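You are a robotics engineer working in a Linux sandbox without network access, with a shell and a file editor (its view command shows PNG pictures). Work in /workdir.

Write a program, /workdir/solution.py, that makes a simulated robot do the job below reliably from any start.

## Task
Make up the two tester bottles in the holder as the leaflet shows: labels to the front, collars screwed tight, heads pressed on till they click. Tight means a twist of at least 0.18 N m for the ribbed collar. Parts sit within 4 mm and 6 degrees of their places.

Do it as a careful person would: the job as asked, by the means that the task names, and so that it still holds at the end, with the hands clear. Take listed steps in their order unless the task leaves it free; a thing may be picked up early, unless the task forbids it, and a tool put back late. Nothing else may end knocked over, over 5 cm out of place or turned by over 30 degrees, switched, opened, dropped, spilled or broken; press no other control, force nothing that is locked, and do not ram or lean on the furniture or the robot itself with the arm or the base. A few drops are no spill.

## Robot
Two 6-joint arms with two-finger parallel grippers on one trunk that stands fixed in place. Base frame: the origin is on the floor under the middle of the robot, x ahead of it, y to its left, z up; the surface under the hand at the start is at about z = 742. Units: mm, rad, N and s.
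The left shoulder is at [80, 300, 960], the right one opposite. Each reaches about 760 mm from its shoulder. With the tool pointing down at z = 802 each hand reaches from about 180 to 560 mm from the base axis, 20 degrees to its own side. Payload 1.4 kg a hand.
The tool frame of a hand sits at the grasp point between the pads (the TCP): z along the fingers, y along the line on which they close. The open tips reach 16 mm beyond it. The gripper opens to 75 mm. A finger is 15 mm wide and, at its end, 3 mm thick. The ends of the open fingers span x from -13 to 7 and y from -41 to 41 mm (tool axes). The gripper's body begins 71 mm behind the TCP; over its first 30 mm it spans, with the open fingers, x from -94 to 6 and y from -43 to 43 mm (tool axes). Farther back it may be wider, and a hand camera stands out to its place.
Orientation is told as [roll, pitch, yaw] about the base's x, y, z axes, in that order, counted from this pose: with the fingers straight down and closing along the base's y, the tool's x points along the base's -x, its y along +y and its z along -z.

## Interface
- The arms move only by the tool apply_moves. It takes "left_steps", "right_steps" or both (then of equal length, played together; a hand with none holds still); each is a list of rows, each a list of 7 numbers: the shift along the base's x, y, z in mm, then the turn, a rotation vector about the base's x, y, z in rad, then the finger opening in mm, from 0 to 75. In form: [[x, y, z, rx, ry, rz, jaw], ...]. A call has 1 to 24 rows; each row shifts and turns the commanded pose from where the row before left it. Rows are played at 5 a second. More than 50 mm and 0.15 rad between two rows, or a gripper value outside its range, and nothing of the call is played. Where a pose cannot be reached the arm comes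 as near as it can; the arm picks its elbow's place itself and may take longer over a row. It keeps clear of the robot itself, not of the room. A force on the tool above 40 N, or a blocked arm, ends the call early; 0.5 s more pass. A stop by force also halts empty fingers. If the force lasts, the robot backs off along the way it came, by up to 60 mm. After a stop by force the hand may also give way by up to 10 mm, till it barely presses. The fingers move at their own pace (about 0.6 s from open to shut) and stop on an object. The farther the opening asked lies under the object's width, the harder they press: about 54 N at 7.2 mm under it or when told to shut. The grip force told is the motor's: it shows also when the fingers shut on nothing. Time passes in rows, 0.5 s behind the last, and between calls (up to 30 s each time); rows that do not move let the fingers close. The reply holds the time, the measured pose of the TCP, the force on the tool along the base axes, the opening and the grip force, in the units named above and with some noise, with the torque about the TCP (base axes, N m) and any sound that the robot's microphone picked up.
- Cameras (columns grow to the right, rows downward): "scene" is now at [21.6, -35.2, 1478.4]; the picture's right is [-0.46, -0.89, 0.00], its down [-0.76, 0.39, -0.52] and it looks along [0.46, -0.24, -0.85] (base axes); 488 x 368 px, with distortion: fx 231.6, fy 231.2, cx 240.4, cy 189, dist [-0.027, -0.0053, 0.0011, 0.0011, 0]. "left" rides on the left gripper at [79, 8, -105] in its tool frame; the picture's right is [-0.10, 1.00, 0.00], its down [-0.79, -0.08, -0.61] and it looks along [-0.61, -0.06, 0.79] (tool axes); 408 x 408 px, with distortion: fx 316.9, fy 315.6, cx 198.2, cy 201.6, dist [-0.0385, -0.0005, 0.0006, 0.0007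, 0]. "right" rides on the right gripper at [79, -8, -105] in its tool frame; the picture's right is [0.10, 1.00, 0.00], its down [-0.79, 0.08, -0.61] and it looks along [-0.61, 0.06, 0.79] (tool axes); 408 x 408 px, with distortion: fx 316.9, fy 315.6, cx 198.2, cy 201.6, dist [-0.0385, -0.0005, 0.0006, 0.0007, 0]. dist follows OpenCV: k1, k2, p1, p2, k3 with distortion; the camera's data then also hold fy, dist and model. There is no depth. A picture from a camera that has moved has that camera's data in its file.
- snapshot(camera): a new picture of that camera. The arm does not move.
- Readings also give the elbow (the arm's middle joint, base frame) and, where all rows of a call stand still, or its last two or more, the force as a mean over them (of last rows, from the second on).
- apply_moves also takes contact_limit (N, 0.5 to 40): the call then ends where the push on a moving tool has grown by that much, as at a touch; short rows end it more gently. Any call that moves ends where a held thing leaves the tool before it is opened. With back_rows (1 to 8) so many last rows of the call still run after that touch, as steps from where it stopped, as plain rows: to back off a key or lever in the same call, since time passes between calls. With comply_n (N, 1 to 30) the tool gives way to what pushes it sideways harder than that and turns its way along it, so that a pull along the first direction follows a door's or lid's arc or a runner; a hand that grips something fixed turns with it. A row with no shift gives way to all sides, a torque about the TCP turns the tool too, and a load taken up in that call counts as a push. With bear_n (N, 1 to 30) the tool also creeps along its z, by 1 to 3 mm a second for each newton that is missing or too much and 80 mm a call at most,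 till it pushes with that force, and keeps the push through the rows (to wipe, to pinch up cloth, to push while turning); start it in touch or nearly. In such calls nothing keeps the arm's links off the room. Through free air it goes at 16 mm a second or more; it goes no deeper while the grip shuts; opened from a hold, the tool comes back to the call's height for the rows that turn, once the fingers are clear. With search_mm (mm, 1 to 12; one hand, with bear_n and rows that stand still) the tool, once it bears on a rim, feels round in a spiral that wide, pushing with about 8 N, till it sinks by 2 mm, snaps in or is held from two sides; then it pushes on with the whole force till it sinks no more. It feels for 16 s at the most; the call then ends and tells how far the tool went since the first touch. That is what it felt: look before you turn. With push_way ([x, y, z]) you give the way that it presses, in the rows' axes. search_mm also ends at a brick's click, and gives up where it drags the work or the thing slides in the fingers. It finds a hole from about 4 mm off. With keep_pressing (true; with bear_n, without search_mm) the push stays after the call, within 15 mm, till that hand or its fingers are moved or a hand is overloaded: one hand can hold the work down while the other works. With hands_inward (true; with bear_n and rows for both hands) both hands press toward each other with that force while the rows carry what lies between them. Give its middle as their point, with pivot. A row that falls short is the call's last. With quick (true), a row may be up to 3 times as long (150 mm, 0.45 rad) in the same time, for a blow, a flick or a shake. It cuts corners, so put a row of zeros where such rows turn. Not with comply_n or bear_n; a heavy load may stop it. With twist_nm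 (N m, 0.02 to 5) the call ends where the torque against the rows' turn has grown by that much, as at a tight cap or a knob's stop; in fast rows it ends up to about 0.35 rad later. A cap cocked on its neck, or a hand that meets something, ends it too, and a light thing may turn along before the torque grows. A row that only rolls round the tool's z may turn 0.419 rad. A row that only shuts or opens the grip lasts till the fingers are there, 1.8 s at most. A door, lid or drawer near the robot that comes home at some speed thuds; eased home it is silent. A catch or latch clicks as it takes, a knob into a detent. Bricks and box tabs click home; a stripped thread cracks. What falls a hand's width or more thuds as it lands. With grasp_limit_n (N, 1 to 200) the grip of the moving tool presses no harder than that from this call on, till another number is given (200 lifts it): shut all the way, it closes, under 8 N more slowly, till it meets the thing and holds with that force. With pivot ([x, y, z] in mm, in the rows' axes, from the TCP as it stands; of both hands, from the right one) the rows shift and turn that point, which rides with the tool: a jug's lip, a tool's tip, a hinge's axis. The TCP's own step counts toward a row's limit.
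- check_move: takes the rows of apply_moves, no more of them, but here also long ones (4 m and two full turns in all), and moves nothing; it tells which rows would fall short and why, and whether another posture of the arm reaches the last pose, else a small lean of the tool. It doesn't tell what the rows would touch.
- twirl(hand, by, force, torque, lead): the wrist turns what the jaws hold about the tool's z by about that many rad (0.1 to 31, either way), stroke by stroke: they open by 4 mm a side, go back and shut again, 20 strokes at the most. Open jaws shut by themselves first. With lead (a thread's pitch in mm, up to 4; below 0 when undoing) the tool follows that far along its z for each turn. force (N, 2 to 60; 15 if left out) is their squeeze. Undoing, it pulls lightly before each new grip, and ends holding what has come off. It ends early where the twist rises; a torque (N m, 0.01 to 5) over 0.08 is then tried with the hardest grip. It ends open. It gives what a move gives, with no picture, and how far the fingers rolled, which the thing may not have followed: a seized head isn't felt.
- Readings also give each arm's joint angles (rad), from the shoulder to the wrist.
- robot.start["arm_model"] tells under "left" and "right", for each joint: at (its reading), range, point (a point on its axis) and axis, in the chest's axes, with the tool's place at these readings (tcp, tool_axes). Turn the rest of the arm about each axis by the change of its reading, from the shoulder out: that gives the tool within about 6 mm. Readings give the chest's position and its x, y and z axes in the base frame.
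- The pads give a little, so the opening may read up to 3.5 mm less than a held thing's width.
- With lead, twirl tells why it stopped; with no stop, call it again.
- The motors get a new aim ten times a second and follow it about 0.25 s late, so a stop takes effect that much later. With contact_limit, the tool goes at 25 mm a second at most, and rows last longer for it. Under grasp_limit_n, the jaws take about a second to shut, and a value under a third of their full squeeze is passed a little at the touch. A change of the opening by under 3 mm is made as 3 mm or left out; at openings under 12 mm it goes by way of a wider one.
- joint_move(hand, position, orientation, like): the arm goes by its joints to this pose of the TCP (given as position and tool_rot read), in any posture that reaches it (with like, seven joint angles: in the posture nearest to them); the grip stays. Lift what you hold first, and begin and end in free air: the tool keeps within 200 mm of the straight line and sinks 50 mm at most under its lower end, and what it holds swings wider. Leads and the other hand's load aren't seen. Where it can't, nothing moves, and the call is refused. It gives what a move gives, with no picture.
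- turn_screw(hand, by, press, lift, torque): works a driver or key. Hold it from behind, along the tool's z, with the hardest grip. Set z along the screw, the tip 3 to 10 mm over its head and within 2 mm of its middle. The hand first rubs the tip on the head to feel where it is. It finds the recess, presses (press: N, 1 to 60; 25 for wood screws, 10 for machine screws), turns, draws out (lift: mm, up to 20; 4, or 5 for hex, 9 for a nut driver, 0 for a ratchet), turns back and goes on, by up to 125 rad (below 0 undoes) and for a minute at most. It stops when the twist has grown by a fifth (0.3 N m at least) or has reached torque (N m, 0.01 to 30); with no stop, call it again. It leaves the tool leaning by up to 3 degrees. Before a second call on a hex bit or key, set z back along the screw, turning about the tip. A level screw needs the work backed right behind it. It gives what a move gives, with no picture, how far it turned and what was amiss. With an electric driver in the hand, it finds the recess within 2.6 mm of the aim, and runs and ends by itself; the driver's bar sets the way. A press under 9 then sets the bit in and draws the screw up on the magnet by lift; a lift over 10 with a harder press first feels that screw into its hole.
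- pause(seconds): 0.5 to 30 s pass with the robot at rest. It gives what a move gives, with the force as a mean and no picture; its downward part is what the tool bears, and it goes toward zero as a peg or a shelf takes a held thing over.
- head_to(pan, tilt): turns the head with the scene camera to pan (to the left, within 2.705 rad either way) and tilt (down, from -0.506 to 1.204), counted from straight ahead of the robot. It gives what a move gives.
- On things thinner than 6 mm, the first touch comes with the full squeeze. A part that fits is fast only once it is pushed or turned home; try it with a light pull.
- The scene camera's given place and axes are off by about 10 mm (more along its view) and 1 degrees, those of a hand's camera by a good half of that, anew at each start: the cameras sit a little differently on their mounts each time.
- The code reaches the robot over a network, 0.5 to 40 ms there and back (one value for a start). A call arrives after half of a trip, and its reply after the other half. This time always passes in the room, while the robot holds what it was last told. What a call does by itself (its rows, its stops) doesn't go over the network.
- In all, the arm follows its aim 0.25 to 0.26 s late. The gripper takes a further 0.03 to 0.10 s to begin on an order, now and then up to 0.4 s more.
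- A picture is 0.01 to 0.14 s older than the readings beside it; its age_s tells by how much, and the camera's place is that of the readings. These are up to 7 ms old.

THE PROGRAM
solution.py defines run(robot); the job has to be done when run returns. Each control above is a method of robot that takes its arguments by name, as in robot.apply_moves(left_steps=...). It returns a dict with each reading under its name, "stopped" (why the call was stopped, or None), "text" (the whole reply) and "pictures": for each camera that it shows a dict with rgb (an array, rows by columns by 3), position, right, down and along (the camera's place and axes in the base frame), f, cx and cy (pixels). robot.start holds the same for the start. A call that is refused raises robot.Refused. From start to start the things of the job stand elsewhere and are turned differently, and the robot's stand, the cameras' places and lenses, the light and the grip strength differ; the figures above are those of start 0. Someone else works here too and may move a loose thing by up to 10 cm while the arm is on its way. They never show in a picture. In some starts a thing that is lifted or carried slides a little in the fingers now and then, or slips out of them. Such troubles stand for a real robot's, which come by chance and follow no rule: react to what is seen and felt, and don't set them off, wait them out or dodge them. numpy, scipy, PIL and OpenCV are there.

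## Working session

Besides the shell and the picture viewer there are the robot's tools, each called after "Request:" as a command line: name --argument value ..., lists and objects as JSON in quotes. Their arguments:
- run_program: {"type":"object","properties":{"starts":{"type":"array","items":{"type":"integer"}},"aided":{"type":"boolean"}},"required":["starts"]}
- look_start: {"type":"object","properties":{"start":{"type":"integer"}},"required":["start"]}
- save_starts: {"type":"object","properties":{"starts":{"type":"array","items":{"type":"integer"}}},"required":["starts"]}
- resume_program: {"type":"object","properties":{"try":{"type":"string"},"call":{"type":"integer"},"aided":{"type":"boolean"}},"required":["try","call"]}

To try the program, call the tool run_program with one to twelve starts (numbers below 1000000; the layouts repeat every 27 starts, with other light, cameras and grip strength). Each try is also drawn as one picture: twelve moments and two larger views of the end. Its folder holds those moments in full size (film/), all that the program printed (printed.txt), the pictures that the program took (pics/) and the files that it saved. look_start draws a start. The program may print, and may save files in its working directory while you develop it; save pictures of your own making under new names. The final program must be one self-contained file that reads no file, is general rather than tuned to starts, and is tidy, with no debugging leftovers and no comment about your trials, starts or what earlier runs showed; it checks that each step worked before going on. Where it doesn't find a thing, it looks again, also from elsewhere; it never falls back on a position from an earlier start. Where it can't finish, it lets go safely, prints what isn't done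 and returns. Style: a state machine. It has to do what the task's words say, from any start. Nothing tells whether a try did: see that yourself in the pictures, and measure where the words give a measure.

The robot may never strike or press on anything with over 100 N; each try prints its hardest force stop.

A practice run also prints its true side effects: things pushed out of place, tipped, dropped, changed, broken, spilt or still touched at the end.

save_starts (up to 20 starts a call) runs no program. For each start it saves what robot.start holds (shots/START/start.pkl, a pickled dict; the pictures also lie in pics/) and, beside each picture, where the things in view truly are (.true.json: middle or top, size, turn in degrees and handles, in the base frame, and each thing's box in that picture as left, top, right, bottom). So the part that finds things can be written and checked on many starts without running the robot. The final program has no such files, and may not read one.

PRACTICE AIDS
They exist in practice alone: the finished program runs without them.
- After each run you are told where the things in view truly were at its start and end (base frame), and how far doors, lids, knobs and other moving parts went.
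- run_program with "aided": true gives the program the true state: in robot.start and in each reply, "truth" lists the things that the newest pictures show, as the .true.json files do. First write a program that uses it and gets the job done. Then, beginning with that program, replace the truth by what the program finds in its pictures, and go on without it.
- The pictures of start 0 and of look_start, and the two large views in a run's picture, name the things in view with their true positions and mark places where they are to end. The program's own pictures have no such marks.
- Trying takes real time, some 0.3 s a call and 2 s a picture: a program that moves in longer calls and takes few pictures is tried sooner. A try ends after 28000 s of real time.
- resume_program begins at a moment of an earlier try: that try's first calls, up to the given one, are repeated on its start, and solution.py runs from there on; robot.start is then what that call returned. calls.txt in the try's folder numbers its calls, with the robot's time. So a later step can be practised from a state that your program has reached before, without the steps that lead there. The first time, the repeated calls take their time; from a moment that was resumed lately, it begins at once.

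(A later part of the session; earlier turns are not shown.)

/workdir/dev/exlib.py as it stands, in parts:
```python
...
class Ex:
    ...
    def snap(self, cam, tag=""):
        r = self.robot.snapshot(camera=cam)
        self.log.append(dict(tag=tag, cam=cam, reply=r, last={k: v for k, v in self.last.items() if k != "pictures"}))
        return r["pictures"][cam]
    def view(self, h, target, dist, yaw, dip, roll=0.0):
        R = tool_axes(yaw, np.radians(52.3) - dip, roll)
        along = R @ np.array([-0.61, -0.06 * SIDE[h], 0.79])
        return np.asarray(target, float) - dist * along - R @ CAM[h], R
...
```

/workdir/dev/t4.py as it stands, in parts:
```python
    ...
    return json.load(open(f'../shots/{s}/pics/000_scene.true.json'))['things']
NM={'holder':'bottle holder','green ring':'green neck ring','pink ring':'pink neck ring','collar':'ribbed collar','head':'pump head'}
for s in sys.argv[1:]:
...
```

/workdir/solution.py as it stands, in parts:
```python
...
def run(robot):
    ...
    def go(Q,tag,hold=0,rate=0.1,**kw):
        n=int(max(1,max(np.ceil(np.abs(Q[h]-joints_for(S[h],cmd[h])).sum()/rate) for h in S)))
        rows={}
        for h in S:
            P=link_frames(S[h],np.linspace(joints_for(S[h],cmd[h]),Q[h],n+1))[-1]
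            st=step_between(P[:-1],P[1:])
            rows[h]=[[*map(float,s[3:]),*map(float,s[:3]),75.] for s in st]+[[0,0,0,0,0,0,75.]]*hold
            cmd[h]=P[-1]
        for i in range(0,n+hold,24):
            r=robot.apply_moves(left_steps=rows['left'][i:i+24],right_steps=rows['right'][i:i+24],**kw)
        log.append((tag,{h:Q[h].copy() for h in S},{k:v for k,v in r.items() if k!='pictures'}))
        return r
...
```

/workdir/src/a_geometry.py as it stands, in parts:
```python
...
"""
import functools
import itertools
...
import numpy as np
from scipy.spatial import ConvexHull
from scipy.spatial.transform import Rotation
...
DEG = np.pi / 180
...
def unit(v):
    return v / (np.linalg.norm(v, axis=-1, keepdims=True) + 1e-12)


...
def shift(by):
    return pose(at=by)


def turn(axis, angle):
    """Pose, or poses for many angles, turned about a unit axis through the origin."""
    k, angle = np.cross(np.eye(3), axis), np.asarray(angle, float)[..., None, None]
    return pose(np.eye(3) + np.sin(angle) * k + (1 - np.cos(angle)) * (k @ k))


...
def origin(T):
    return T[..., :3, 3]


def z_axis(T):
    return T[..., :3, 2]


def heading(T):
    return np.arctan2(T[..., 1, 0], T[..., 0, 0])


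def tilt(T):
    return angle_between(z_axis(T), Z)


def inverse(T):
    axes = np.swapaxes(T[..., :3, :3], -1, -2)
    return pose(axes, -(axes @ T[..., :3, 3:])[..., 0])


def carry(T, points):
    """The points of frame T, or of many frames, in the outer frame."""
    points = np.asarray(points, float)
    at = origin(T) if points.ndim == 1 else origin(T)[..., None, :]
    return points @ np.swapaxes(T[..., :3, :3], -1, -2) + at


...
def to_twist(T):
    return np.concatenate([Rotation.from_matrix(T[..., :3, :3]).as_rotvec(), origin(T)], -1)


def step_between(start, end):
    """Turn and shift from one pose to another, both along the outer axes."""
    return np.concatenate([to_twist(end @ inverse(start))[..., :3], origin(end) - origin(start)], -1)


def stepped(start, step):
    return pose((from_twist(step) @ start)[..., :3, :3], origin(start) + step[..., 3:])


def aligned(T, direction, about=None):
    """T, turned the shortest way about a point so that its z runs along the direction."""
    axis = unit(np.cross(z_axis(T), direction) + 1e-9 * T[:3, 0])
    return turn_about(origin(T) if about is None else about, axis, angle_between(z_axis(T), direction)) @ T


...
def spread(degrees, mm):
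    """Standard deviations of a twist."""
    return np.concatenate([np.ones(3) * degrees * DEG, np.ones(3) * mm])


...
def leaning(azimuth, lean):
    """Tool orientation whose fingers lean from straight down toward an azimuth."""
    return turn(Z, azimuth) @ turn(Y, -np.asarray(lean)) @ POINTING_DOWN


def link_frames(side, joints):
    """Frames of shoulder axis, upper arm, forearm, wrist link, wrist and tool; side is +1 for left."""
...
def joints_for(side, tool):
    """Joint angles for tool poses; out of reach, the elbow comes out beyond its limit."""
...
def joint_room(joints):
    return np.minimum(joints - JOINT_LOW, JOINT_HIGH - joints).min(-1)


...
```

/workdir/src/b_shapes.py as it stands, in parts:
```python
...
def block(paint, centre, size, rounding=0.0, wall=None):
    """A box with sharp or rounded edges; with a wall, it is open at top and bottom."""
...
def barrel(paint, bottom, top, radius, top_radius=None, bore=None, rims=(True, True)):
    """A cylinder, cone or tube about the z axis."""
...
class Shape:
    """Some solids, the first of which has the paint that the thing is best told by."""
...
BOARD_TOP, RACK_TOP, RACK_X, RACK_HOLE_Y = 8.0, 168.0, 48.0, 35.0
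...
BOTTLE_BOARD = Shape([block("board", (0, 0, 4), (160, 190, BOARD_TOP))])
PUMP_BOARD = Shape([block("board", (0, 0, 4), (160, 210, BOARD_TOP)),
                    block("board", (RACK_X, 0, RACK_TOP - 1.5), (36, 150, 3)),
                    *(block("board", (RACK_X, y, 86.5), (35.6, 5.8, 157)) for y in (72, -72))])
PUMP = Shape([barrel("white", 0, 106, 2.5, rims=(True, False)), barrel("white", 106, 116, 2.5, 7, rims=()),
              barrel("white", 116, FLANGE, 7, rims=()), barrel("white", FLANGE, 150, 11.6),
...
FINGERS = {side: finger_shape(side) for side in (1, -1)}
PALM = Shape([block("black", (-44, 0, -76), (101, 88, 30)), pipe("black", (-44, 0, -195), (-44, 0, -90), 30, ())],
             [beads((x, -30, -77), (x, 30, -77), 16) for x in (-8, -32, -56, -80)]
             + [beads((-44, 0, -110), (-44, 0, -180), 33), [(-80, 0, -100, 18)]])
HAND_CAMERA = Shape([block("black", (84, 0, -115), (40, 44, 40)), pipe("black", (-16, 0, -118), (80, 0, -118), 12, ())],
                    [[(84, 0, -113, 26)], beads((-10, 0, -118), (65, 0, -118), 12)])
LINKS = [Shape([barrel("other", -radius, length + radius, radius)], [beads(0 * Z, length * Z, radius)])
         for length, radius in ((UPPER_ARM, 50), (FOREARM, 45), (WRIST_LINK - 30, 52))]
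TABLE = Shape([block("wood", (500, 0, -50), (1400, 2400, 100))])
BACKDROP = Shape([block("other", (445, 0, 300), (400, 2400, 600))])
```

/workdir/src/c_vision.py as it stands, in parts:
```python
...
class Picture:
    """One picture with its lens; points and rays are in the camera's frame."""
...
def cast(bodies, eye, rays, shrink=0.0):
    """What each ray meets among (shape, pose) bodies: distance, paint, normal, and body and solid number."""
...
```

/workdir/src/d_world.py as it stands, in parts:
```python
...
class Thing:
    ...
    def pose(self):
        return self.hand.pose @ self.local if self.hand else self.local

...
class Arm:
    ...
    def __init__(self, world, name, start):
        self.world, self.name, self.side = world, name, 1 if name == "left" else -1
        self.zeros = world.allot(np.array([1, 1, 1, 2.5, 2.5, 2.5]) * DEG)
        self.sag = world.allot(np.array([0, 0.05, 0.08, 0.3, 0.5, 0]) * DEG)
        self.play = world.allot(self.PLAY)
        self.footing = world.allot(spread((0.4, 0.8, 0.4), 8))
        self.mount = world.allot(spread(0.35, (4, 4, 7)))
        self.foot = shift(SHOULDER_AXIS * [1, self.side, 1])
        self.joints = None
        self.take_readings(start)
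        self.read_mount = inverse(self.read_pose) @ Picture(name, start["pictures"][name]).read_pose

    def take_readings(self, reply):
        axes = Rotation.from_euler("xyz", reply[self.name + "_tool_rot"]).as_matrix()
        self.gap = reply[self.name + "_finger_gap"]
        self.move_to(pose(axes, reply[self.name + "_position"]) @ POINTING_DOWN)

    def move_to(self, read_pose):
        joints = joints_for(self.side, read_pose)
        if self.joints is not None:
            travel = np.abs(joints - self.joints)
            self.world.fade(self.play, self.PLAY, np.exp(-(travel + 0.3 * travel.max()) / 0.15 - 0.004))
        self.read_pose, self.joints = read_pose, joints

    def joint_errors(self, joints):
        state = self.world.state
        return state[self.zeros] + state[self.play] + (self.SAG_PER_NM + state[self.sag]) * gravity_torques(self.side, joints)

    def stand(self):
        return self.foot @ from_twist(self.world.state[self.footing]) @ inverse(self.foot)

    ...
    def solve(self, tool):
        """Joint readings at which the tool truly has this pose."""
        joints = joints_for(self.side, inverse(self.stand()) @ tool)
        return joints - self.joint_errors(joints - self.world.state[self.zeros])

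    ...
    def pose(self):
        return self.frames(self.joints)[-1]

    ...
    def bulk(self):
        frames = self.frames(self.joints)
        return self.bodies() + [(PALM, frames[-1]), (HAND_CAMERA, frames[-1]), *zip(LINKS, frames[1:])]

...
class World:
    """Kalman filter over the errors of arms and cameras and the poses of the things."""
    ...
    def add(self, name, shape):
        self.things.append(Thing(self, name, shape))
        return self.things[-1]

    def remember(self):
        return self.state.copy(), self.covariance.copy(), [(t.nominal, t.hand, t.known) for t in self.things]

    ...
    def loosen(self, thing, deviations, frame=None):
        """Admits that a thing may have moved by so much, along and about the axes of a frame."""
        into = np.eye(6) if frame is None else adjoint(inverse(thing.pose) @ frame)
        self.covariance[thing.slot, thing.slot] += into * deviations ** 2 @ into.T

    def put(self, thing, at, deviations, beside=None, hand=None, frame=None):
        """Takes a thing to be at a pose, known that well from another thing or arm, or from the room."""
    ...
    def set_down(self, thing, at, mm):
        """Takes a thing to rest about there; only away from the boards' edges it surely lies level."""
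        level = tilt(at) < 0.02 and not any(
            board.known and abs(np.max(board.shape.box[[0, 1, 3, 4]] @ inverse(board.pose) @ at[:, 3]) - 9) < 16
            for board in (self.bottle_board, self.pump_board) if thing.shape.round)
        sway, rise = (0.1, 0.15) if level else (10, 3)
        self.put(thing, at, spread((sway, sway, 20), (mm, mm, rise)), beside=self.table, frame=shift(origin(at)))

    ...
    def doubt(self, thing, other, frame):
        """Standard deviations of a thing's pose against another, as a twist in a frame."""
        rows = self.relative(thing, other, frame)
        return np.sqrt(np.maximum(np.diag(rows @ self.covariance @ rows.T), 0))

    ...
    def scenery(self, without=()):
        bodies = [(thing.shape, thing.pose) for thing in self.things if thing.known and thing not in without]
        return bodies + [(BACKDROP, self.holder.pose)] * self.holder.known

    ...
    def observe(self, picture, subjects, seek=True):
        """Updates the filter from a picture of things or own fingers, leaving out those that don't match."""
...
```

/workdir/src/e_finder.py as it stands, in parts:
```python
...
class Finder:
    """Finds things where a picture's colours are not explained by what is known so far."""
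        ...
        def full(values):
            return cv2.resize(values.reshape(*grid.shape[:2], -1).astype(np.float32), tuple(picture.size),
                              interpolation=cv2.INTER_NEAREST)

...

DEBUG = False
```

```bash
cd /workdir; python3 - <<'EOF'
p='/workdir/src/b_shapes.py';s=open(p).read()
a=s.index('PUMP_BOARD = Shape');b=s.index('PUMP = Shape')
s=s[:a]+'''RACK_BOARD = Shape([block("board", (0, 0, 4), (160, 210, BOARD_TOP))])
RACK = Shape([block("board", (RACK_X, 0, RACK_TOP - 1.5), (36, 150, 3)),
              *(block("board", (RACK_X, y, 86.5), (35.6, 5.8, 157)) for y in (72, -72))])
PUMP_BOARD = Shape(RACK_BOARD.solids + RACK.solids)
'''+s[b:]
s=s.replace('''TABLE = Shape''','''SHOULDER_POST = Shape([barrel("other", -260, 150, 60)])
TABLE = Shape''')
open(p,'w').write(s)
EOF
cat > src/f_planner.py <<'EOF'
# ------------------------------------------------------------------------------------- planning

class Trouble(Exception):
    """Something did not go as planned; the job takes stock and tries again."""


@dataclass
class Hold:
    """How a kind of part is gripped: at what height and width, how hard, and where on the pads."""
    height: float
    width: float
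    force: float
    pad: tuple
    azimuths: tuple = tuple(range(0, 360, 10))

    @property
    def opening(self):
        return self.width + 16

    def grips(self, leans=range(0, 61, 10)):
        """Tool poses in the part's frame, by lean and azimuth."""
        axes = leaning(np.array(self.azimuths) * DEG, np.array(leans)[:, None] * DEG)
        return shift(self.height * Z) @ axes @ shift(-np.array(self.pad))


@dataclass
class Step:
    """One part of the leaflet: its seat in the frame of its base, and from how high it slides in."""
    part: Thing
    hold: Hold
    base: Thing
    seat: np.ndarray
    entry: float

    @property
    def goal(self):
        return self.base.pose @ self.seat


@dataclass
class Transfer:
    """An arm and a grip that bring a part to its seat, or else to a stop on the table for a new grip."""
    arm: Arm
    grip: np.ndarray
    stop: np.ndarray = None


def backed_off(tool, mm=45):
    """Where the tool comes from and leaves to: back along the fingers and somewhat up."""
    return shift(mm * unit(0.6 * Z - z_axis(tool))) @ tool


class Planner:
    JOINT_WEIGHTS = np.array([450, 400, 350, 220, 170, 100])
    HOVER = 12.0

    def __init__(self, world):
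        self.world = world

    def obstacles(self, without=()):
        """The bodies to stay well clear of, and the floors that fingertips may come close to."""
        world = self.world
        flat = [(TABLE, world.table), (BOTTLE_BOARD, world.bottle_board), (RACK_BOARD, world.pump_board)]
        walls = world.scenery([*without, *(thing for _, thing in flat)])
        return (walls + [(RACK, world.pump_board.pose)] * world.pump_board.known,
                [(shape, thing.pose) for shape, thing in flat if thing.known])

    @staticmethod
    def gap_to(bodies, centres, radii, limit):
        result = np.full(centres.shape[:-2], float(limit))
        for shape, T in bodies:
            result = np.minimum(result, (shape.distance(carry(inverse(T), centres), radii + limit) - radii).min(-1))
        return result

    def clearance(self, arm, joints, opening=None, touching=(), alone=False, limit=60):
        """The arm's room at many joint readings: to walls, and to floors and the bodies it is to touch."""
        held = [thing for thing in self.world.things if thing.hand is arm]
        opening = arm.gap if opening is None else opening
        hand = np.vstack([shape.balls + [0, side * opening / 2, 0, 0] for side, shape in FINGERS.items()]
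                         + [shape.balls + [0, 0, 0, 4] for shape in (PALM, HAND_CAMERA)]
                         + [np.column_stack([carry(thing.local, thing.shape.balls[:, :3]), thing.shape.balls[:, 3]])
                            for thing in held if thing not in touching])
        frames = arm.frames(joints)
        centres = np.concatenate([carry(frames[-1], hand[:, :3])]
                                 + [carry(frame, link.balls[:, :3]) for link, frame in zip(LINKS, frames[1:])], -2)
        radii = np.concatenate([hand[:, 3]] + [link.balls[:, 3] for link in LINKS])
        walls, floors = self.obstacles([*held, *touching])
        walls += [] if alone else self.world.other(arm).bulk()
        floors += [(thing.shape, thing.pose) for thing in touching if thing not in held]
        own_post = self.gap_to([(SHOULDER_POST, arm.foot)], centres[..., :len(hand), :], hand[:, 3], limit)
        return (np.where(own_post > 0, self.gap_to(walls, centres, radii, limit), own_post),
                self.gap_to(floors, centres, radii, limit))

    @staticmethod
    def strain(arm, tools):
        """How awkward tool poses are for an arm; infinite out of reach."""
        joints = arm.solve(tools)
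        room = joint_room(joints)
        cost = 0.15 / np.maximum(room, 0.01) + 0.3 * (joints[..., 4] - np.pi / 2) ** 2 + 0.15 * joints[..., 5] ** 2
        return np.where(room > 0.07, cost, np.inf)

    def handling_cost(self, arm, tools, rise, opening, touching):
        """Cost of gripping or letting go at tool poses, with the ways in and out; infinite where it can't be."""
        ways = np.stack([tools, backed_off(tools, 20), backed_off(tools), shift(rise / 2 * Z) @ tools, shift(rise * Z) @ tools])
        cost = self.strain(arm, ways).max(0)
        able = np.isfinite(cost)
        if able.any():
            walls, floors = self.clearance(arm, arm.solve(ways[:, able]), opening, touching, alone=True, limit=20)
            cost[able] += np.where((walls.min(0) > 1.5) & (floors.min(0) > 0.3), 8 / np.maximum(walls.min(0), 1), np.inf)
        return cost

    def lift_height(self, part):
        """How far a part has to rise to be free of what stands close around it."""
        heights = np.arange(25.0, 200, 5)
        centres = carry(shift(heights[:, None] * Z) @ part.pose, part.shape.balls[:, :3])
        caught = self.gap_to(self.obstacles([part])[0], centres, part.shape.balls[:, 3], 10) < 4
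        return heights[caught].max() + 12 if caught.any() else heights[0]

    def transfer(self, step, barred=()):
        """The next grip on a part: the first of the cheapest chain of grips that ends at its seat."""
        part, hold = step.part, step.hold
        leans = np.arange(0, 61, 10) if tilt(part.pose) < 40 * DEG else np.arange(-100, 101, 20)
        grips, lift = hold.grips(leans), self.lift_height(part)
        ease = (((leans - 30) / 40) ** 2).clip(0, 1)[:, None]
        arms = list(self.world.arms.values())
        picks = np.array([self.handling_cost(arm, part.pose @ grips, lift, hold.opening, [part]) + ease for arm in arms])
        for arm, tool in barred:
            picks[arms.index(arm)] += 3 * (np.linalg.norm((part.pose @ grips - tool)[..., :3, :3], axis=(2, 3)) < 0.5)
        seats = np.array([self.handling_cost(arm, step.goal @ grips, step.entry + self.HOVER, hold.opening,
                                             self.world.stack_on(step.base) + [part]) for arm in arms])
        if part.shape.round:
            seats = np.broadcast_to(seats.min(2, keepdims=True), seats.shape)
        stops, onward = [None], seats[None]
        if (picks + seats).min() > 7:
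            stops = self.stops(part)
            at_stops = np.stack([self.handling_cost(arm, stops[:, None, None] @ grips, 30, hold.opening, [part])
                                 for arm in arms], 1)
            onward = seats
            for _ in range(3):
                after = 2 + (at_stops + onward).min((1, 2, 3), keepdims=True)
                onward = np.minimum(seats, (at_stops + after).min(0))
            stops, onward = [None, *stops], np.concatenate([seats[None], at_stops + after])
        if not np.isfinite((picks + onward).min()):
            raise Trouble(f"no grip brings the {part.name} to its place")
        stop, arm, lean, azimuth = np.unravel_index((picks + onward).argmin(), onward.shape)
        return Transfer(arms[arm], grips[lean, azimuth], stops[stop])

    def free_spots(self, part):
        """Places on the table, in front of the work, with room all around."""
        top = origin(self.world.table.pose)[2]
        spots = np.array([(x, y, top) for x in range(230, 420, 30) for y in range(-360, 361, 30)], float)
        walls, floors = self.obstacles([part])
        need = 45 + np.ptp(carry(part.pose, part.shape.corners)[:, :2], axis=0).max() / 2
        return spots[self.gap_to(walls + floors[1:], spots[:, None] + 4 * Z, np.zeros(1), need) >= need]

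    def stops(self, part):
        """Poses on the table in which a part can be put down to take a new grip."""
        spots = self.free_spots(part)
        spots = [spots[np.linalg.norm(spots[:, :2] - wish, axis=1).argmin()]
                 for wish in ((340, 240), (280, 0), (340, -240)) if len(spots)]
        attitudes = [np.eye(4)]
        return np.array([shift(spot) @ turn(Z, angle * DEG) @ attitude
                         for spot in spots for attitude in attitudes for angle in range(0, 360, 30)]).reshape(-1, 4, 4)

    def route(self, arm, goal, margin):
        """Joint waypoints to a goal that keep a margin from everything, but for the first and last stretch."""
        ends = np.array([arm.joints, goal])
        at_ends = np.minimum(*self.clearance(arm, ends, limit=margin))

        def distance(a, b):
            return np.linalg.norm((a - b) * self.JOINT_WEIGHTS, axis=-1)

        def free(joints):
            need = np.minimum(margin, (at_ends - 2 + 0.1 * distance(joints[:, None], ends)).min(1))
            return np.minimum(*self.clearance(arm, joints, limit=margin)) >= need

        def passable(a, b):
            return free(np.linspace(a, b, int(distance(a, b) / 12) + 2)).all()

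        if passable(*ends):
            return ends
        random, tools = self.world.random, arm.frames(ends)[-1]
        inward = unit((origin(arm.foot) - origin(tools)) * [1, 1, 0])
        vias = [shift(up * Z + back * inward) @ tools for up in (0, 60, 130, 220) for back in (0, 70, 150) if up or back]
        between = arm.frames(np.linspace(*ends, 60))[-1]
        vias.append(stepped(between, random.normal((0, -0.1, 0, -70, 0, 90), (0.1, 0.2, 0.2, 70, 70, 70), (60, 6))))
        vias = arm.solve(np.vstack(vias))
        vias = vias[joint_room(vias) > 0.05]
        nodes = np.vstack([ends, vias[free(vias)]])
        lengths, checked = distance(nodes[:, None], nodes) + 40, set()
        for _ in range(400):
            before = dijkstra(lengths, indices=1, return_predecessors=True)[1]
            if before[0] < 0:
                break
            chain = [0]
            while chain[-1] != 1:
                chain.append(before[chain[-1]])
            for a, b in zip(chain, chain[1:]):
                if (a, b) not in checked and not passable(nodes[a], nodes[b]):
                    lengths[a, b] = lengths[b, a] = 0
                    break
                checked.add((a, b))
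            else:
                return nodes[chain]
        raise Trouble(f"no free way for the {arm.name} arm")

    def viewpoint(self, arm, points, azimuth, distance, margin, dip=35 * DEG, behind=()):
        """A tool pose whose camera sees the points, looking as nearly as may be from the wished side and distance."""
        ranges, dips, azimuths = (grid.ravel() for grid in np.meshgrid(
            distance * np.array([0.85, 1, 1.2, 1.5, 1.9]), np.arange(5, 66, 12) * DEG, azimuth + np.arange(-120, 121, 15) * DEG))
        cameras = leaning(azimuths, 52 * DEG - dips) @ arm.camera_mount
        eyes = points.mean(0) - ranges[:, None] * z_axis(cameras)
        tools = pose(cameras[:, :3, :3], eyes) @ inverse(arm.camera_mount)
        cost = (self.strain(arm, tools) + 2.5 * np.abs(np.log(ranges / distance))
                + 1.5 * (azimuths - azimuth) ** 2 + 2 * (dips - dip) ** 2)
        able = np.flatnonzero(np.isfinite(cost))
        able = able[np.minimum(*self.clearance(arm, arm.solve(tools[able]), limit=margin)) >= margin]
        able = able[np.argsort(cost[able])][:40]
        if not len(able):
            return None
        bodies = self.world.scenery(behind) + self.world.other(arm).bulk()
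        hidden = [np.mean(cast(bodies, eye, unit(points - eye))[0] < np.linalg.norm(points - eye, axis=1) - 3) for eye in eyes[able]]
        return tools[able[np.argmin(cost[able] + 6 * np.array(hidden))]]

EOF
cat > src/g_hands.py <<'EOF'
# --------------------------------------------------------------------------------------- moving

class Hand:
    """Moves one arm and its fingers. Poses are the tool's true ones, as far as the world knows them."""
    ROWS = 24

    def __init__(self, robot, planner, arm):
        self.robot, self.planner, self.world, self.arm = robot, planner, planner.world, arm
        self.opening = 75.0
        self.reply = robot.start

    def play(self, steps, **options):
        """Plays steps (turn, shift) and tells why they were stopped, if they were."""
        rows = [[*map(float, step[3:]), *map(float, step[:3]), float(self.opening)] for step in steps]
        for first in range(0, len(rows), self.ROWS):
            self.reply = self.robot.apply_moves(**{self.arm.name + "_steps": rows[first:first + self.ROWS]}, **options)
            for arm in self.world.arms.values():
                arm.take_readings(self.reply)
            if self.reply["stopped"]:
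                break
        return self.reply["stopped"]

    def steps_along(self, joints, stride):
        """Steps through a close row of joint readings, up to stride mm long and gentler at both ends."""
        poses = link_frames(self.arm.side, joints)[-1]
        pieces = step_between(poses[:-1], poses[1:])
        lengths = np.maximum(np.linalg.norm(pieces[:, 3:], axis=1), 330 * np.linalg.norm(pieces[:, :3], axis=1))
        covered = np.concatenate([[0], np.cumsum(lengths)])
        count = int(covered[-1] / stride + 1.3 if covered[-1] < stride else covered[-1] / stride + 2)
        pace = np.ones(count)
        pace[[0, -1]] = 0.5
        marks = np.concatenate([[0], np.cumsum(pace)]) / pace.sum() * covered[-1]
        poses = link_frames(self.arm.side, np.column_stack([np.interp(marks, covered, joint) for joint in joints.T]))[-1]
        return step_between(poses[:-1], poses[1:])

    def trace(self, tools, stride, **options):
        """Moves through a close row of tool poses that begins at the present one."""
        joints = self.arm.solve(tools)
        joints += self.arm.joints - joints[0]
        if joint_room(joints).min() < min(0, joint_room(joints[0])):
            raise Trouble(f"the {self.arm.name} arm is at the end of its reach")
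        return self.play(self.steps_along(joints, stride), **options)

    def slide(self, tool, stride=12, **options):
        """Moves straight to a pose and tells why it stopped early, if it did."""
        start = self.arm.pose
        return self.trace(stepped(start, np.linspace(0, 1, 30)[:, None] * step_between(start, tool)), stride, **options)

    def move(self, tool, stride=12):
        if self.slide(tool, stride):
            raise Trouble(f"the {self.arm.name} arm was stopped: {self.reply['stopped']}")

    def settle(self, tool, within):
        """Moves to a pose and works off what the joints' friction leaves over."""
        for _ in range(5):
            self.move(tool)
            if np.linalg.norm(origin(tool) - origin(self.arm.pose)) < within:
                break

    def margin(self):
        """The room to keep on a free way, given how well the hand's place among the things is known."""
        return 15 + 3 * np.linalg.norm(self.world.doubt(self.world.holder, self.arm, self.arm.pose)[3:])

    def follow(self, waypoints, stride):
        joints = np.vstack([np.linspace(a, b, 40) for a, b in zip(waypoints, waypoints[1:])])
        if self.play(self.steps_along(joints, stride)):
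            raise Trouble(f"the {self.arm.name} arm was stopped: {self.reply['stopped']}")

    def travel(self, tool):
        """Goes to a pose on a free way."""
        loaded = any(thing.hand is self.arm for thing in self.world.things)
        self.follow(self.planner.route(self.arm, self.arm.solve(tool), self.margin()), 28 if loaded else 40)
        if np.linalg.norm(origin(tool) - origin(self.arm.pose)) > 20:
            raise Trouble(f"the {self.arm.name} arm fell short")

    def rest_pose(self, azimuth):
        return self.arm.foot @ turn(Z, azimuth) @ shift((270, 0, 80)) @ leaning(0, 15 * DEG)

    def tuck(self):
        """Draws the hand up and in, then swings it aside: safe before anything is known of the bench."""
        side = self.arm.side
        poses = np.array([self.rest_pose(-side * self.arm.joints[0]), self.rest_pose(side * 50 * DEG)])
        self.follow([self.arm.joints, *joints_for(side, poses)], 40)

    def park(self):
        home = self.rest_pose(self.arm.side * 50 * DEG)
        if np.linalg.norm(origin(home) - origin(self.arm.pose)) > 60:
            self.travel(home)

    def open(self, opening):
        if self.opening != opening:
            self.opening = opening
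            self.play(np.zeros((2, 6)))

    def shut(self, force):
        self.opening = 0.0
        self.play(np.zeros((3, 6)), grasp_limit_n=force)

    def force(self):
        return np.array(self.reply[self.arm.name + "_contact_force"], float)

    def moment(self):
        return np.array(self.reply[self.arm.name + "_moment"], float)

EOF
python3 - <<'EOF'
p='/workdir/src/a_geometry.py';s=open(p).read()
s=s.replace('from scipy.spatial import ConvexHull','from scipy.sparse.csgraph import dijkstra\nfrom scipy.spatial import ConvexHull');open(p,'w').write(s)
p='/workdir/src/d_world.py';s=open(p).read()
s=s.replace('''    def remember(self):''','''    def other(self, arm):
        return self.arms["right" if arm.side > 0 else "left"]

    def stack_on(self, base):
        """A base with the parts that stand in line with it."""
        return [thing for thing in self.things if thing.known and not thing.hand
                and np.linalg.norm((origin(thing.pose) - origin(base.pose))[:2]) < 15]

    def remember(self):''')
s=s.replace('''        joints = joints_for(self.side, inverse(self.stand()) @ tool)
        return joints - self.joint_errors(joints - self.world.state[self.zeros])''','''        joints = joints_for(self.side, inverse(self.stand()) @ tool)
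        return joints - self.joint_errors(joints - self.world.state[self.zeros])''')
open(p,'w').write(s)
EOF
```

```text
(no output)
```

```bash
cd /workdir; cat > src/h_eyes.py <<'EOF'
# -------------------------------------------------------------------------------------- looking

class Eyes:
    """Takes pictures, keeps the world up to date with them, and searches for what is missing."""

    def __init__(self, robot, planner, hands):
        self.robot, self.planner, self.world, self.hands = robot, planner, planner.world, hands
        self.picture = None

    def snapshot(self, camera):
        self.picture = Picture(camera, self.robot.snapshot(camera=camera)["pictures"][camera])
        arm = self.world.arms.get(camera)
        if arm:
            arm.move_to(self.picture.read_pose @ inverse(arm.read_mount))
        return self.picture

    def look(self, camera):
        """Updates all known things from a new picture and tells how each matched."""
        known = [thing for thing in self.world.things if thing.known and thing is not self.world.table]
        return collections.defaultdict(Match, self.world.observe(self.snapshot(camera), known))

    def find(self, thing, near, radius):
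        """Looks for a thing in the latest picture."""
        return Finder(self.world, self.picture).find(thing, near, radius)

    def turn_head(self, point):
        self.robot.head_to(pan=float(np.arctan2(point[1], point[0])), tilt=1.0)

    def go_and_look(self, arm, points, azimuth=None, distance=280, dip=45 * DEG, behind=()):
        """Brings a hand's camera to see some points; gives the matches, or None if there is no such view."""
        hand, points = self.hands[arm], np.atleast_2d(points)
        azimuth = arm.bearing(points.mean(0)) if azimuth is None else azimuth
        tool = self.planner.viewpoint(arm, points, azimuth, distance, hand.margin() + 10, dip, behind)
        if tool is None:
            return None
        hand.travel(tool)
        hand.open(75)
        return self.look(arm.name)

    def set_camera(self, arm):
        """Finds how a hand's camera sits on its mount from the outline of the fingers."""
        good = False
        for opening in (35, 75):
            self.hands[arm].open(opening)
            good |= self.world.observe(self.snapshot(arm.name), [arm])[arm].good
        return good

EOF
cat > src/j_job.py <<'EOF'
# ------------------------------------------------------------------------------------------ job

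BOTTLE_HOLD = Hold(height=147, width=23.4, force=25, pad=(-2, 0, 4))
RING_HOLD = Hold(height=10.5, width=36.5, force=12, pad=(0, 0, 9))
PUMP_HOLD = Hold(height=166, width=11.4, force=20, pad=(-1, 0, 6))
COLLAR_HOLD = Hold(height=13, width=32, force=20, pad=(-1, 0, 7))
HEAD_HOLD = Hold(height=16, width=24, force=30, pad=(-1, 0, 6), azimuths=(-20, -10, 0, 10, 20, 160, 170, 180, 190, 200))
PUMP_SEAT = NECK_TOP - FLANGE


def leaflet(world):
    """The steps in the leaflet's order, the green bottle's part before the pink one's."""
    steps = [Step(bottle, BOTTLE_HOLD, world.holder, shift((POCKET_X, y, PLATE_TOP)), POCKET_TOP - PLATE_TOP)
             for bottle, y in zip(world.bottles, (POCKET_Y, -POCKET_Y))]
    for parts, hold, seat, top in ((world.rings, RING_HOLD, SHOULDER_TOP, NECK_TOP),
                                   (world.pumps, PUMP_HOLD, PUMP_SEAT, NECK_TOP),
                                   (world.collars, COLLAR_HOLD, NECK_TOP - 16, PUMP_SEAT + STEM_TOP),
                                   (world.heads, HEAD_HOLD, PUMP_SEAT + STEM_STEP, PUMP_SEAT + STEM_TOP)):
        steps += [Step(part, hold, bottle, shift(seat * Z), top - seat) for part, bottle in zip(parts, world.bottles)]
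    return steps


class State(Enum):
    SURVEY = auto()
    INSPECT = auto()
    CHOOSE = auto()
    PICK = auto()
    SET_ASIDE = auto()
    ALIGN = auto()
    INSERT = auto()
    RELEASE = auto()
    DONE = auto()


class Job:
    def __init__(self, robot):
        self.robot, self.world = robot, World(robot.start)
        self.planner = Planner(self.world)
        self.hands = {arm: Hand(robot, self.planner, arm) for arm in self.world.arms.values()}
        self.eyes = Eyes(robot, self.planner, self.hands)
        self.steps = leaflet(self.world)
        self.step = self.transfer = None
        self.state = State.SURVEY

    @property
    def hand(self):
        return self.hands[self.transfer.arm]

    @property
    def helper(self):
        return self.hands[self.world.other(self.transfer.arm)]

    def run(self):
        while self.state is not State.DONE:
            self.advance()

    def advance(self):
        self.state = getattr(self, self.state.name.lower())()

    def survey(self):
        """Clears the view and finds the large things with the head's camera."""
        world = self.world
        for arm, hand in self.hands.items():
            hand.tuck()
            self.eyes.set_camera(arm)
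        wanted = [world.holder, world.pump_board, *world.bottles, world.bottle_board]
        for aim in ((450, 0, 0), (450, 200, 0), (450, -200, 0)):
            self.eyes.turn_head(aim)
            self.eyes.look("scene")
            for thing in wanted:
                if not thing.known:
                    self.eyes.find(thing, origin(world.holder.pose) if world.holder.known else np.array(aim), 480)
            if all(thing.known for thing in wanted):
                for bottle in world.bottles:
                    self.eyes.find(bottle, origin(bottle.pose), 50)
                return State.INSPECT
        raise Trouble("not found: " + ", ".join(thing.name for thing in wanted if not thing.known))

    def inspect(self):
        """Looks at the work with each hand, which finds the small parts and the arm's own errors."""
        world = self.world
        for arm, board, parts in ((world.arms["left"], world.bottle_board, world.rings),
                                  (world.arms["right"], world.pump_board, world.collars + world.heads)):
            middle = carry(world.holder.pose, 30 * Z)
            self.eyes.go_and_look(arm, middle, distance=400, behind=[world.holder])
            for aside in (-25 * DEG, 25 * DEG):
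                spot = carry(board.pose, 40 * Z)
                self.eyes.go_and_look(arm, spot, arm.bearing(spot) + aside, 300)
                for part in parts:
                    if not part.known:
                        self.eyes.find(part, spot, 220)
            if board is world.pump_board:
                for pump, y in zip(world.pumps, (RACK_HOLE_Y, -RACK_HOLE_Y)):
                    hole = board.pose @ shift((RACK_X, y, RACK_TOP))
                    world.put(pump, hole @ shift(-FLANGE * Z), spread((1, 1, 0), (1.5, 1.5, 0.3)), beside=board, frame=hole)
                self.eyes.go_and_look(arm, carry(board.pose, (RACK_X, 0, RACK_TOP)), distance=260, dip=20 * DEG, behind=[board])
            for aside in (-30 * DEG, 30 * DEG):
                self.eyes.go_and_look(arm, middle, arm.bearing(middle) + aside, 240, behind=[world.holder])
            self.hands[arm].park()
        return State.CHOOSE

    def choose(self):
        self.step = next((step for step in self.steps if not step.done), None)
        return State.PICK if self.step else State.DONE

    def pick(self):
        world, part, hold = self.world, self.step.part, self.step.hold
        self.transfer = self.planner.transfer(self.step)
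        hand, arm, grip = self.hand, self.transfer.arm, self.transfer.grip
        self.helper.park()
        hand.travel(backed_off(part.pose @ grip))
        hand.open(hold.opening)
        world.loosen(part, spread((0, 0, 3), (2, 2, 0)))
        if not self.eyes.look(arm.name)[part].good:
            raise Trouble(f"the {part.name} is not where it was")
        hand.move(backed_off(part.pose @ grip, 18))
        self.eyes.look(arm.name)
        hand.settle(part.pose @ grip, 0.8)
        self.eyes.look(arm.name)
        lift = self.planner.lift_height(part)
        hand.shut(hold.force)
        self.take_up()
        hand.move(shift(lift * Z) @ arm.pose)
        self.eyes.look(arm.name)
        return State.ALIGN if self.transfer.stop is None else State.SET_ASIDE

    def take_up(self):
        """Enters the part as held: the fingers have brought its axis into their middle plane."""
        part, arm = self.step.part, self.transfer.arm
        across, pinch = arm.pose[:3, 1], carry(part.pose, self.step.hold.height * Z)
        centred = aligned(part.pose, z_axis(part.pose) - across * (across @ z_axis(part.pose)), pinch)
        centred = shift(across * (across @ (origin(arm.pose) - pinch))) @ centred
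        self.world.put(part, centred, spread(3, (1.5, 0.7, 1.5)), beside=arm, hand=arm, frame=arm.pose)

    def tool_for(self, goal):
        """The tool pose that brings the held part to a goal; a round part keeps its heading."""
        part = self.step.part
        if part.shape.round:
            goal = pose(aligned(part.pose, z_axis(goal))[:3, :3], origin(goal))
        return goal @ inverse(part.local)

    def set_aside(self):
        part, stop, hand = self.step.part, self.transfer.stop, self.hand
        hand.travel(shift(30 * Z) @ stop @ inverse(part.local))
        self.eyes.look(hand.arm.name)
        hand.move(self.tool_for(shift(6 * Z) @ stop))
        hand.slide(self.tool_for(shift(-1 * Z) @ stop), 3, contact_limit=10)
        self.let_go()
        self.world.set_down(part, stop, 3)
        hand.move(backed_off(hand.arm.pose))
        self.eyes.look(hand.arm.name)
        return State.CHOOSE

    def let_go(self):
        part, hand = self.step.part, self.hand
        self.world.put(part, part.pose, spread(2, 2), beside=part, frame=hand.arm.pose)
        hand.open(self.step.hold.opening)

    def watch(self):
        part = self.step.part
        self.world.loosen(part, spread(0.5, 0.4), self.hand.arm.pose)
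        return [self.eyes.look(hand.arm.name) for hand in (self.hand, self.helper)]

    def align(self):
        step, hand, arm = self.step, self.hand, self.transfer.arm
        part, rise = step.part, step.entry + self.planner.HOVER
        tools = step.goal @ turn(Z, np.arange(0, 360, 5) * DEG if part.shape.round else np.zeros(1)) @ inverse(part.local)
        stack = self.world.stack_on(step.base)
        cost = self.planner.handling_cost(arm, tools, rise, step.hold.opening, stack + [part])
        hand.travel(shift(rise * Z) @ tools[cost.argmin()])
        mouth = carry(step.goal, np.outer(step.entry + np.array([-10, 0, 15]), Z))
        facing = np.arctan2(-arm.pose[0, 1], arm.pose[1, 1])
        self.world.loosen(part, spread(1, 1), arm.pose)
        self.eyes.look(arm.name)
        self.eyes.go_and_look(self.helper.arm, mouth, facing + arm.side * 85 * DEG, 220, 20 * DEG, stack + [part])
        for _ in range(4):
            hand.settle(self.tool_for(step.goal @ shift((step.entry + 4) * Z)), 0.5)
            self.watch()
            if np.linalg.norm(origin(inverse(step.goal) @ part.pose)[:2]) < 0.7:
                break
        return State.INSERT

    def insert(self):
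        step, hand = self.step, self.hand
        for height in np.linspace(step.entry - 6, -2, 6):
            stopped = hand.slide(self.tool_for(step.goal @ shift(height * Z)), 4, contact_limit=10)
            self.watch()
            if stopped:
                break
        return State.RELEASE

    def release(self):
        self.let_go()
        self.hand.move(backed_off(self.hand.arm.pose))
        self.watch()
        self.step.done = True
        return State.CHOOSE


def run(robot):
    Job(robot).run()
EOF
python3 - <<'EOF'
p='/workdir/src/a_geometry.py';s=open(p).read()
s=s.replace('import functools','import collections\nimport functools');open(p,'w').write(s)
p='/workdir/src/f_planner.py';s=open(p).read()
s=s.replace('''    entry: float
''','''    entry: float
    done: bool = False
''');open(p,'w').write(s)
p='/workdir/src/d_world.py';s=open(p).read()
s=s.replace('''    @property
    def camera_mount''','''    def bearing(self, point):
        x, y, _ = point - origin(self.foot)
        return np.arctan2(y, x)

    @property
    def camera_mount''');open(p,'w').write(s)
p='/workdir/src/e_finder.py';s=open(p).read()
s=s.replace('\nDEBUG = False\n','\n');s='\n'.join(l for l in s.split('\n') if 'DEBUG' not in l);open(p,'w').write(s)
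EOF
cat > dev/z_dev.py <<'EOF'

# ---- development harness
import pickle, os, time, io, traceback, sys
np.set_printoptions(suppress=True, linewidth=220, precision=1)
_G = globals()
_L = dict(calls=0, pics=0, job=None, f=None, truth={}, clock=0)
def log(*a):
    print(*a, file=_L['f'], flush=True)
def _short(t):
    w = _L['job'].world
    n = ''.join(x[:2] for x in t.name.split())
    for g in (w.pumps, w.collars, w.heads):
        if t in g: n += str(g.index(t))
    return n
def _statics():
    d = {k: v for k, v in _G.items() if isinstance(v, (Shape, Hold, type)) and not k.startswith('_')}
    d.update({f'State.{s.name}': s for s in State})
    return d
def _dump(job, path):
    ids = {id(v): k for k, v in _statics().items()}; ids[id(job.robot)] = 'robot'
    class P(pickle.Pickler):
        def persistent_id(self, o):
            return 'none' if isinstance(o, Picture) else ids.get(id(o))
    with open(path, 'wb') as f: P(f).dump(job)
def _load(path, robot):
    d = _statics(); d['robot'] = robot; d['none'] = None
    class U(pickle.Unpickler):
        def persistent_load(self, k): return d[k]
    return U(open(path, 'rb')).load()
class _Robot:
    def __init__(s, r): s._r = r; s.start = r.start; s.Refused = r.Refused
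    def __getattr__(s, n):
        def call(**kw):
            _L['calls'] += 1
            r = getattr(s._r, n)(**kw)
            if n == 'snapshot':
                _L['pics'] += 1; _L['truth'] = r.get('truth') or []
                job = _L['job']; d = dict(r['pictures'][kw['camera']]); d['rgb'] = cv2.imencode('.png', np.asarray(d['rgb']))[1]
                pickle.dump((kw['camera'], d, _L['truth']), open(f"st/p{_L['pics']:03d}.pkl", 'wb')); _dump(job, f"st/p{_L['pics']:03d}.job")
            elif n == 'apply_moves':
                h = 'left' if 'left_steps' in kw else 'right'; R = np.array(kw[h + '_steps'])
                o = {k: v for k, v in kw.items() if not k.endswith('steps')}
                extra = {k: v for k, v in r.items() if not k.startswith(('left', 'right', 'chest', 'head', 'text', 'pictures', 'clock', 'truth', 'stopped'))}
                log(f"   c{_L['calls']} t{r['clock']:.0f} {h[0]} n{len(R)} d{R[:, :3].sum(0)} r{R[:, 3:6].sum(0) / DEG} j{R[-1, 6]:.0f} {o or ''} -> {np.array(r[h + '_position'])} F{np.array(r[h + '_contact_force'])} M{r[h + '_moment']} g{r[h + '_finger_gap']}/{r[h + '_finger_force']} {r['stopped'] or ''} {extra or ''}")
            elif n != 'head_to':
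                log(f"   c{_L['calls']} {n} {kw}", {k: v for k, v in r.items() if not k.startswith(('chest', 'head', 'text', 'pictures', 'truth')) and not any(x in k for x in ('elbow', 'joint', 'rot'))})
            return r
        return call
_NM = {'holder': 'bottle holder', 'green ring': 'green neck ring', 'pink ring': 'pink neck ring', 'collar': 'ribbed collar', 'head': 'pump head'}
def _true(t):
    c = carry(t.pose, t.shape.middle)
    T = [x for x in _L['truth'] if x['name'] == _NM.get(t.name, t.name)]
    return min(T, key=lambda x: np.linalg.norm(c - x['centre'])) if T else None
def _rel(job):
    st = job.step
    if not st or not st.part.known: return ''
    p = st.part; o = ''
    r = to_twist(inverse(st.goal) @ p.pose)
    if np.linalg.norm(r[3:5]) < 30: o += f" seat{r[3:]} ax{z_axis(inverse(st.goal) @ p.pose)[:2] / DEG}" + ('' if p.shape.round else f" yaw{r[2] / DEG:.1f}") + f" btilt{tilt(st.base.pose) / DEG:.1f}"
    if p.hand: o += f" inhand{carry(p.local, st.hold.height * Z)} a{z_axis(p.local)[:2] / DEG}"
    for t in (p, st.base):
        x = _true(t)
        if x: o += f" T{carry(t.pose, t.shape.middle) - x['centre']}" + (f"/{x.get('tilt')}" if x.get('tilt') else '')
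    return o
def _wrap(cls, name, after):
    f = getattr(cls, name)
    def g(self, *a, **k):
        r = f(self, *a, **k); after(self, r, *a, **k); return r
    setattr(cls, name, g)
def _after_obs(w, m, pic, subjects, seek=True, **k):
    if seek and _L['f']: log(f"  p{_L['pics']} {pic.camera[0]} " + ' '.join(f"{_short(k)}{v.due}:{v.share * 100:.0f}" for k, v in m.items() if v.due) + _rel(_L['job']))
_wrap(World, 'observe', _after_obs)
_wrap(Finder, 'find', lambda s, r, t, *a, **k: _L['f'] and log(f"  find {_short(t)} {r} {origin(t.pose)} h{heading(t.pose) / DEG:.0f} t{tilt(t.pose) / DEG:.0f}", (lambda x: x and (x['centre'], x.get('yaw'), x.get('tilt')))(_true(t)) or ''))
_adv = Job.advance
class _Stop(BaseException): pass
def _advance(job):
    i = next((i for i, s in enumerate(job.steps) if s is job.step), -1)
    log(f"== {job.state.name} step{i} {job.step.part.name if job.step else ''} call{_L['calls']} cpu{time.process_time():.0f}")
    _dump(job, f"st/c{_L['calls']}_{job.state.name}.job")
    if STOP and STOP(job, i): raise _Stop
    _adv(job)
Job.advance = _advance
Trouble.__init__ = lambda s, *a: (Exception.__init__(s, *a), _L['f'] and log('!! Trouble', *a), None)[2]
def run(robot):
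    os.makedirs('st', exist_ok=True); _L['f'] = open('log.txt', 'w'); robot = _Robot(robot)
    if RESUME:
        job = _load(RESUME, robot); _L['calls'] = int(os.path.basename(RESUME)[1:].split('_')[0])
    else: job = Job(robot)
    _L['job'] = job
    try:
        if EXPERIMENT: EXPERIMENT(job)
        else: job.run()
    except _Stop: pass
    except Exception: log(traceback.format_exc()); print(traceback.format_exc()[-400:])
    log(f"end calls{_L['calls']} pics{_L['pics']} cpu{time.process_time():.0f}")
STOP = RESUME = EXPERIMENT = None
EOF
cat > mk.sh <<'EOF'
#!/bin/bash
# mk.sh [extra python lines | file]
cd /workdir; { for f in src/[a-y]_*.py; do cat $f; echo; done; cat dev/z_dev.py; for a in "$@"; do if [ -f "$a" ]; then cat "$a"; else echo "$a"; fi; done; } > solution.py; python3 -c "import solution"
EOF
chmod +x mk.sh; ./mk.sh "STOP=lambda j,i: i==7"
```

```text
(no output)
```

Request:
run_program --starts '[3]' --aided true

```text
start 3: the program ran to its end; ended at 384 s after 374 calls; force stops 0; side effects: none; picture: runs/008_start3/film.png
truly, at the start (base frame, mm): green bottle middle [513.0, 99.0, 837.0], turned -90.0 degrees; green neck ring middle [457.0, 159.0, 763.0], turned 156.0 degrees; pump middle [523.0, -308.0, 862.0], turned -90.0 degrees; pink bottle middle [513.0, 199.0, 837.0], turned -90.0 degrees; pink neck ring middle [415.0, 93.0, 763.0], turned -1.0 degrees; ribbed collar middle [435.0, -264.0, 767.0], turned -90.0 degrees; pump head middle [422.0, -366.0, 768.0], turned -90.0 degrees; ribbed collar middle [435.0, -316.0, 767.0], turned -90.0 degrees; pump head middle [421.0, -416.0, 768.0], turned -90.0 degrees; pump board middle [475.0, -343.0, 833.0], turned -90.0 degrees; bottle board middle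 [473.0, 149.0, 753.0], turned -90.0 degrees; bottle holder middle [443.0, -83.0, 775.0], turned -89.0 degrees; orange towel middle [667.0, 377.0, 775.0], its own corners [[717.0, 260.0, 750.0], [622.0, 385.0, 752.0], [707.0, 418.0, 786.0], [704.0, 301.0, 791.0]], 17% lying open; teal t-shirt middle [704.0, -541.0, 777.0], its own corners (two of the hem, then the upper outer ends) [[768.0, -558.0, 750.0], [737.0, -471.0, 750.0], [706.0, -445.0, 750.0], [750.0, -622.0, 750.0]], the middle of its top edge [604.0, -523.0, 751.0], 20% lying open; tester leaflet middle [751.0, -16.0, 881.0], turned -90.0 degrees
truly, at the end (base frame, mm): green bottle middle [289.0, -74.0, 768.0], turned 45.0 degrees; green neck ring middle [529.0, -85.0, 755.0], turned -57.0 degrees; pump middle [496.0, 152.0, 764.0], turned 64.0 degrees; pink bottle middle [439.0, -122.0, 865.0], turned -90.0 degrees; pink neck ring middle [622.0, -55.0, 766.0], turned -75.0 degrees; pump middle [520.0, -38.0, 788.0], turned -76.0 degrees; ribbed collar middle [435.0, -264.0, 767.0], turned -90.0 degrees; pump head middle [422.0, -366.0, 768.0], turned -90.0 degrees; ribbed collar middle [435.0, -316.0, 767.0], turned -90.0 degrees; pump head middle [421.0, -416.0, 768.0], turned -90.0 degrees; bottle holder middle [443.0, -83.0, 775.0], turned -89.0 degrees; pump board middle [475.0, -343.0, 833.0], turned -90.0 degrees; bottle board middle [473.0, 149.0, 753.0], turned -90.0 degrees; tester leaflet middle [751.0, -16.0, 881.0], turned -90.0 degrees
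lf.state.name.lower())()
                 ~~~~~~~~~~~~~~~~~~~~~~~~~~~~~~~~~~~~~~^^
  File "solution.py", line 1520, in pick
    self.transfer = self.planner.transfer(self.step)
                    ~~~~~~~~~~~~~~~~~~~~~^^^^^^^^^^^
  File "solution.py", line 1178, in transfer
    raise Trouble(f"no grip brings the {part.name} to its place")
<run_path>.Trouble: no grip brings the collar to its place
```

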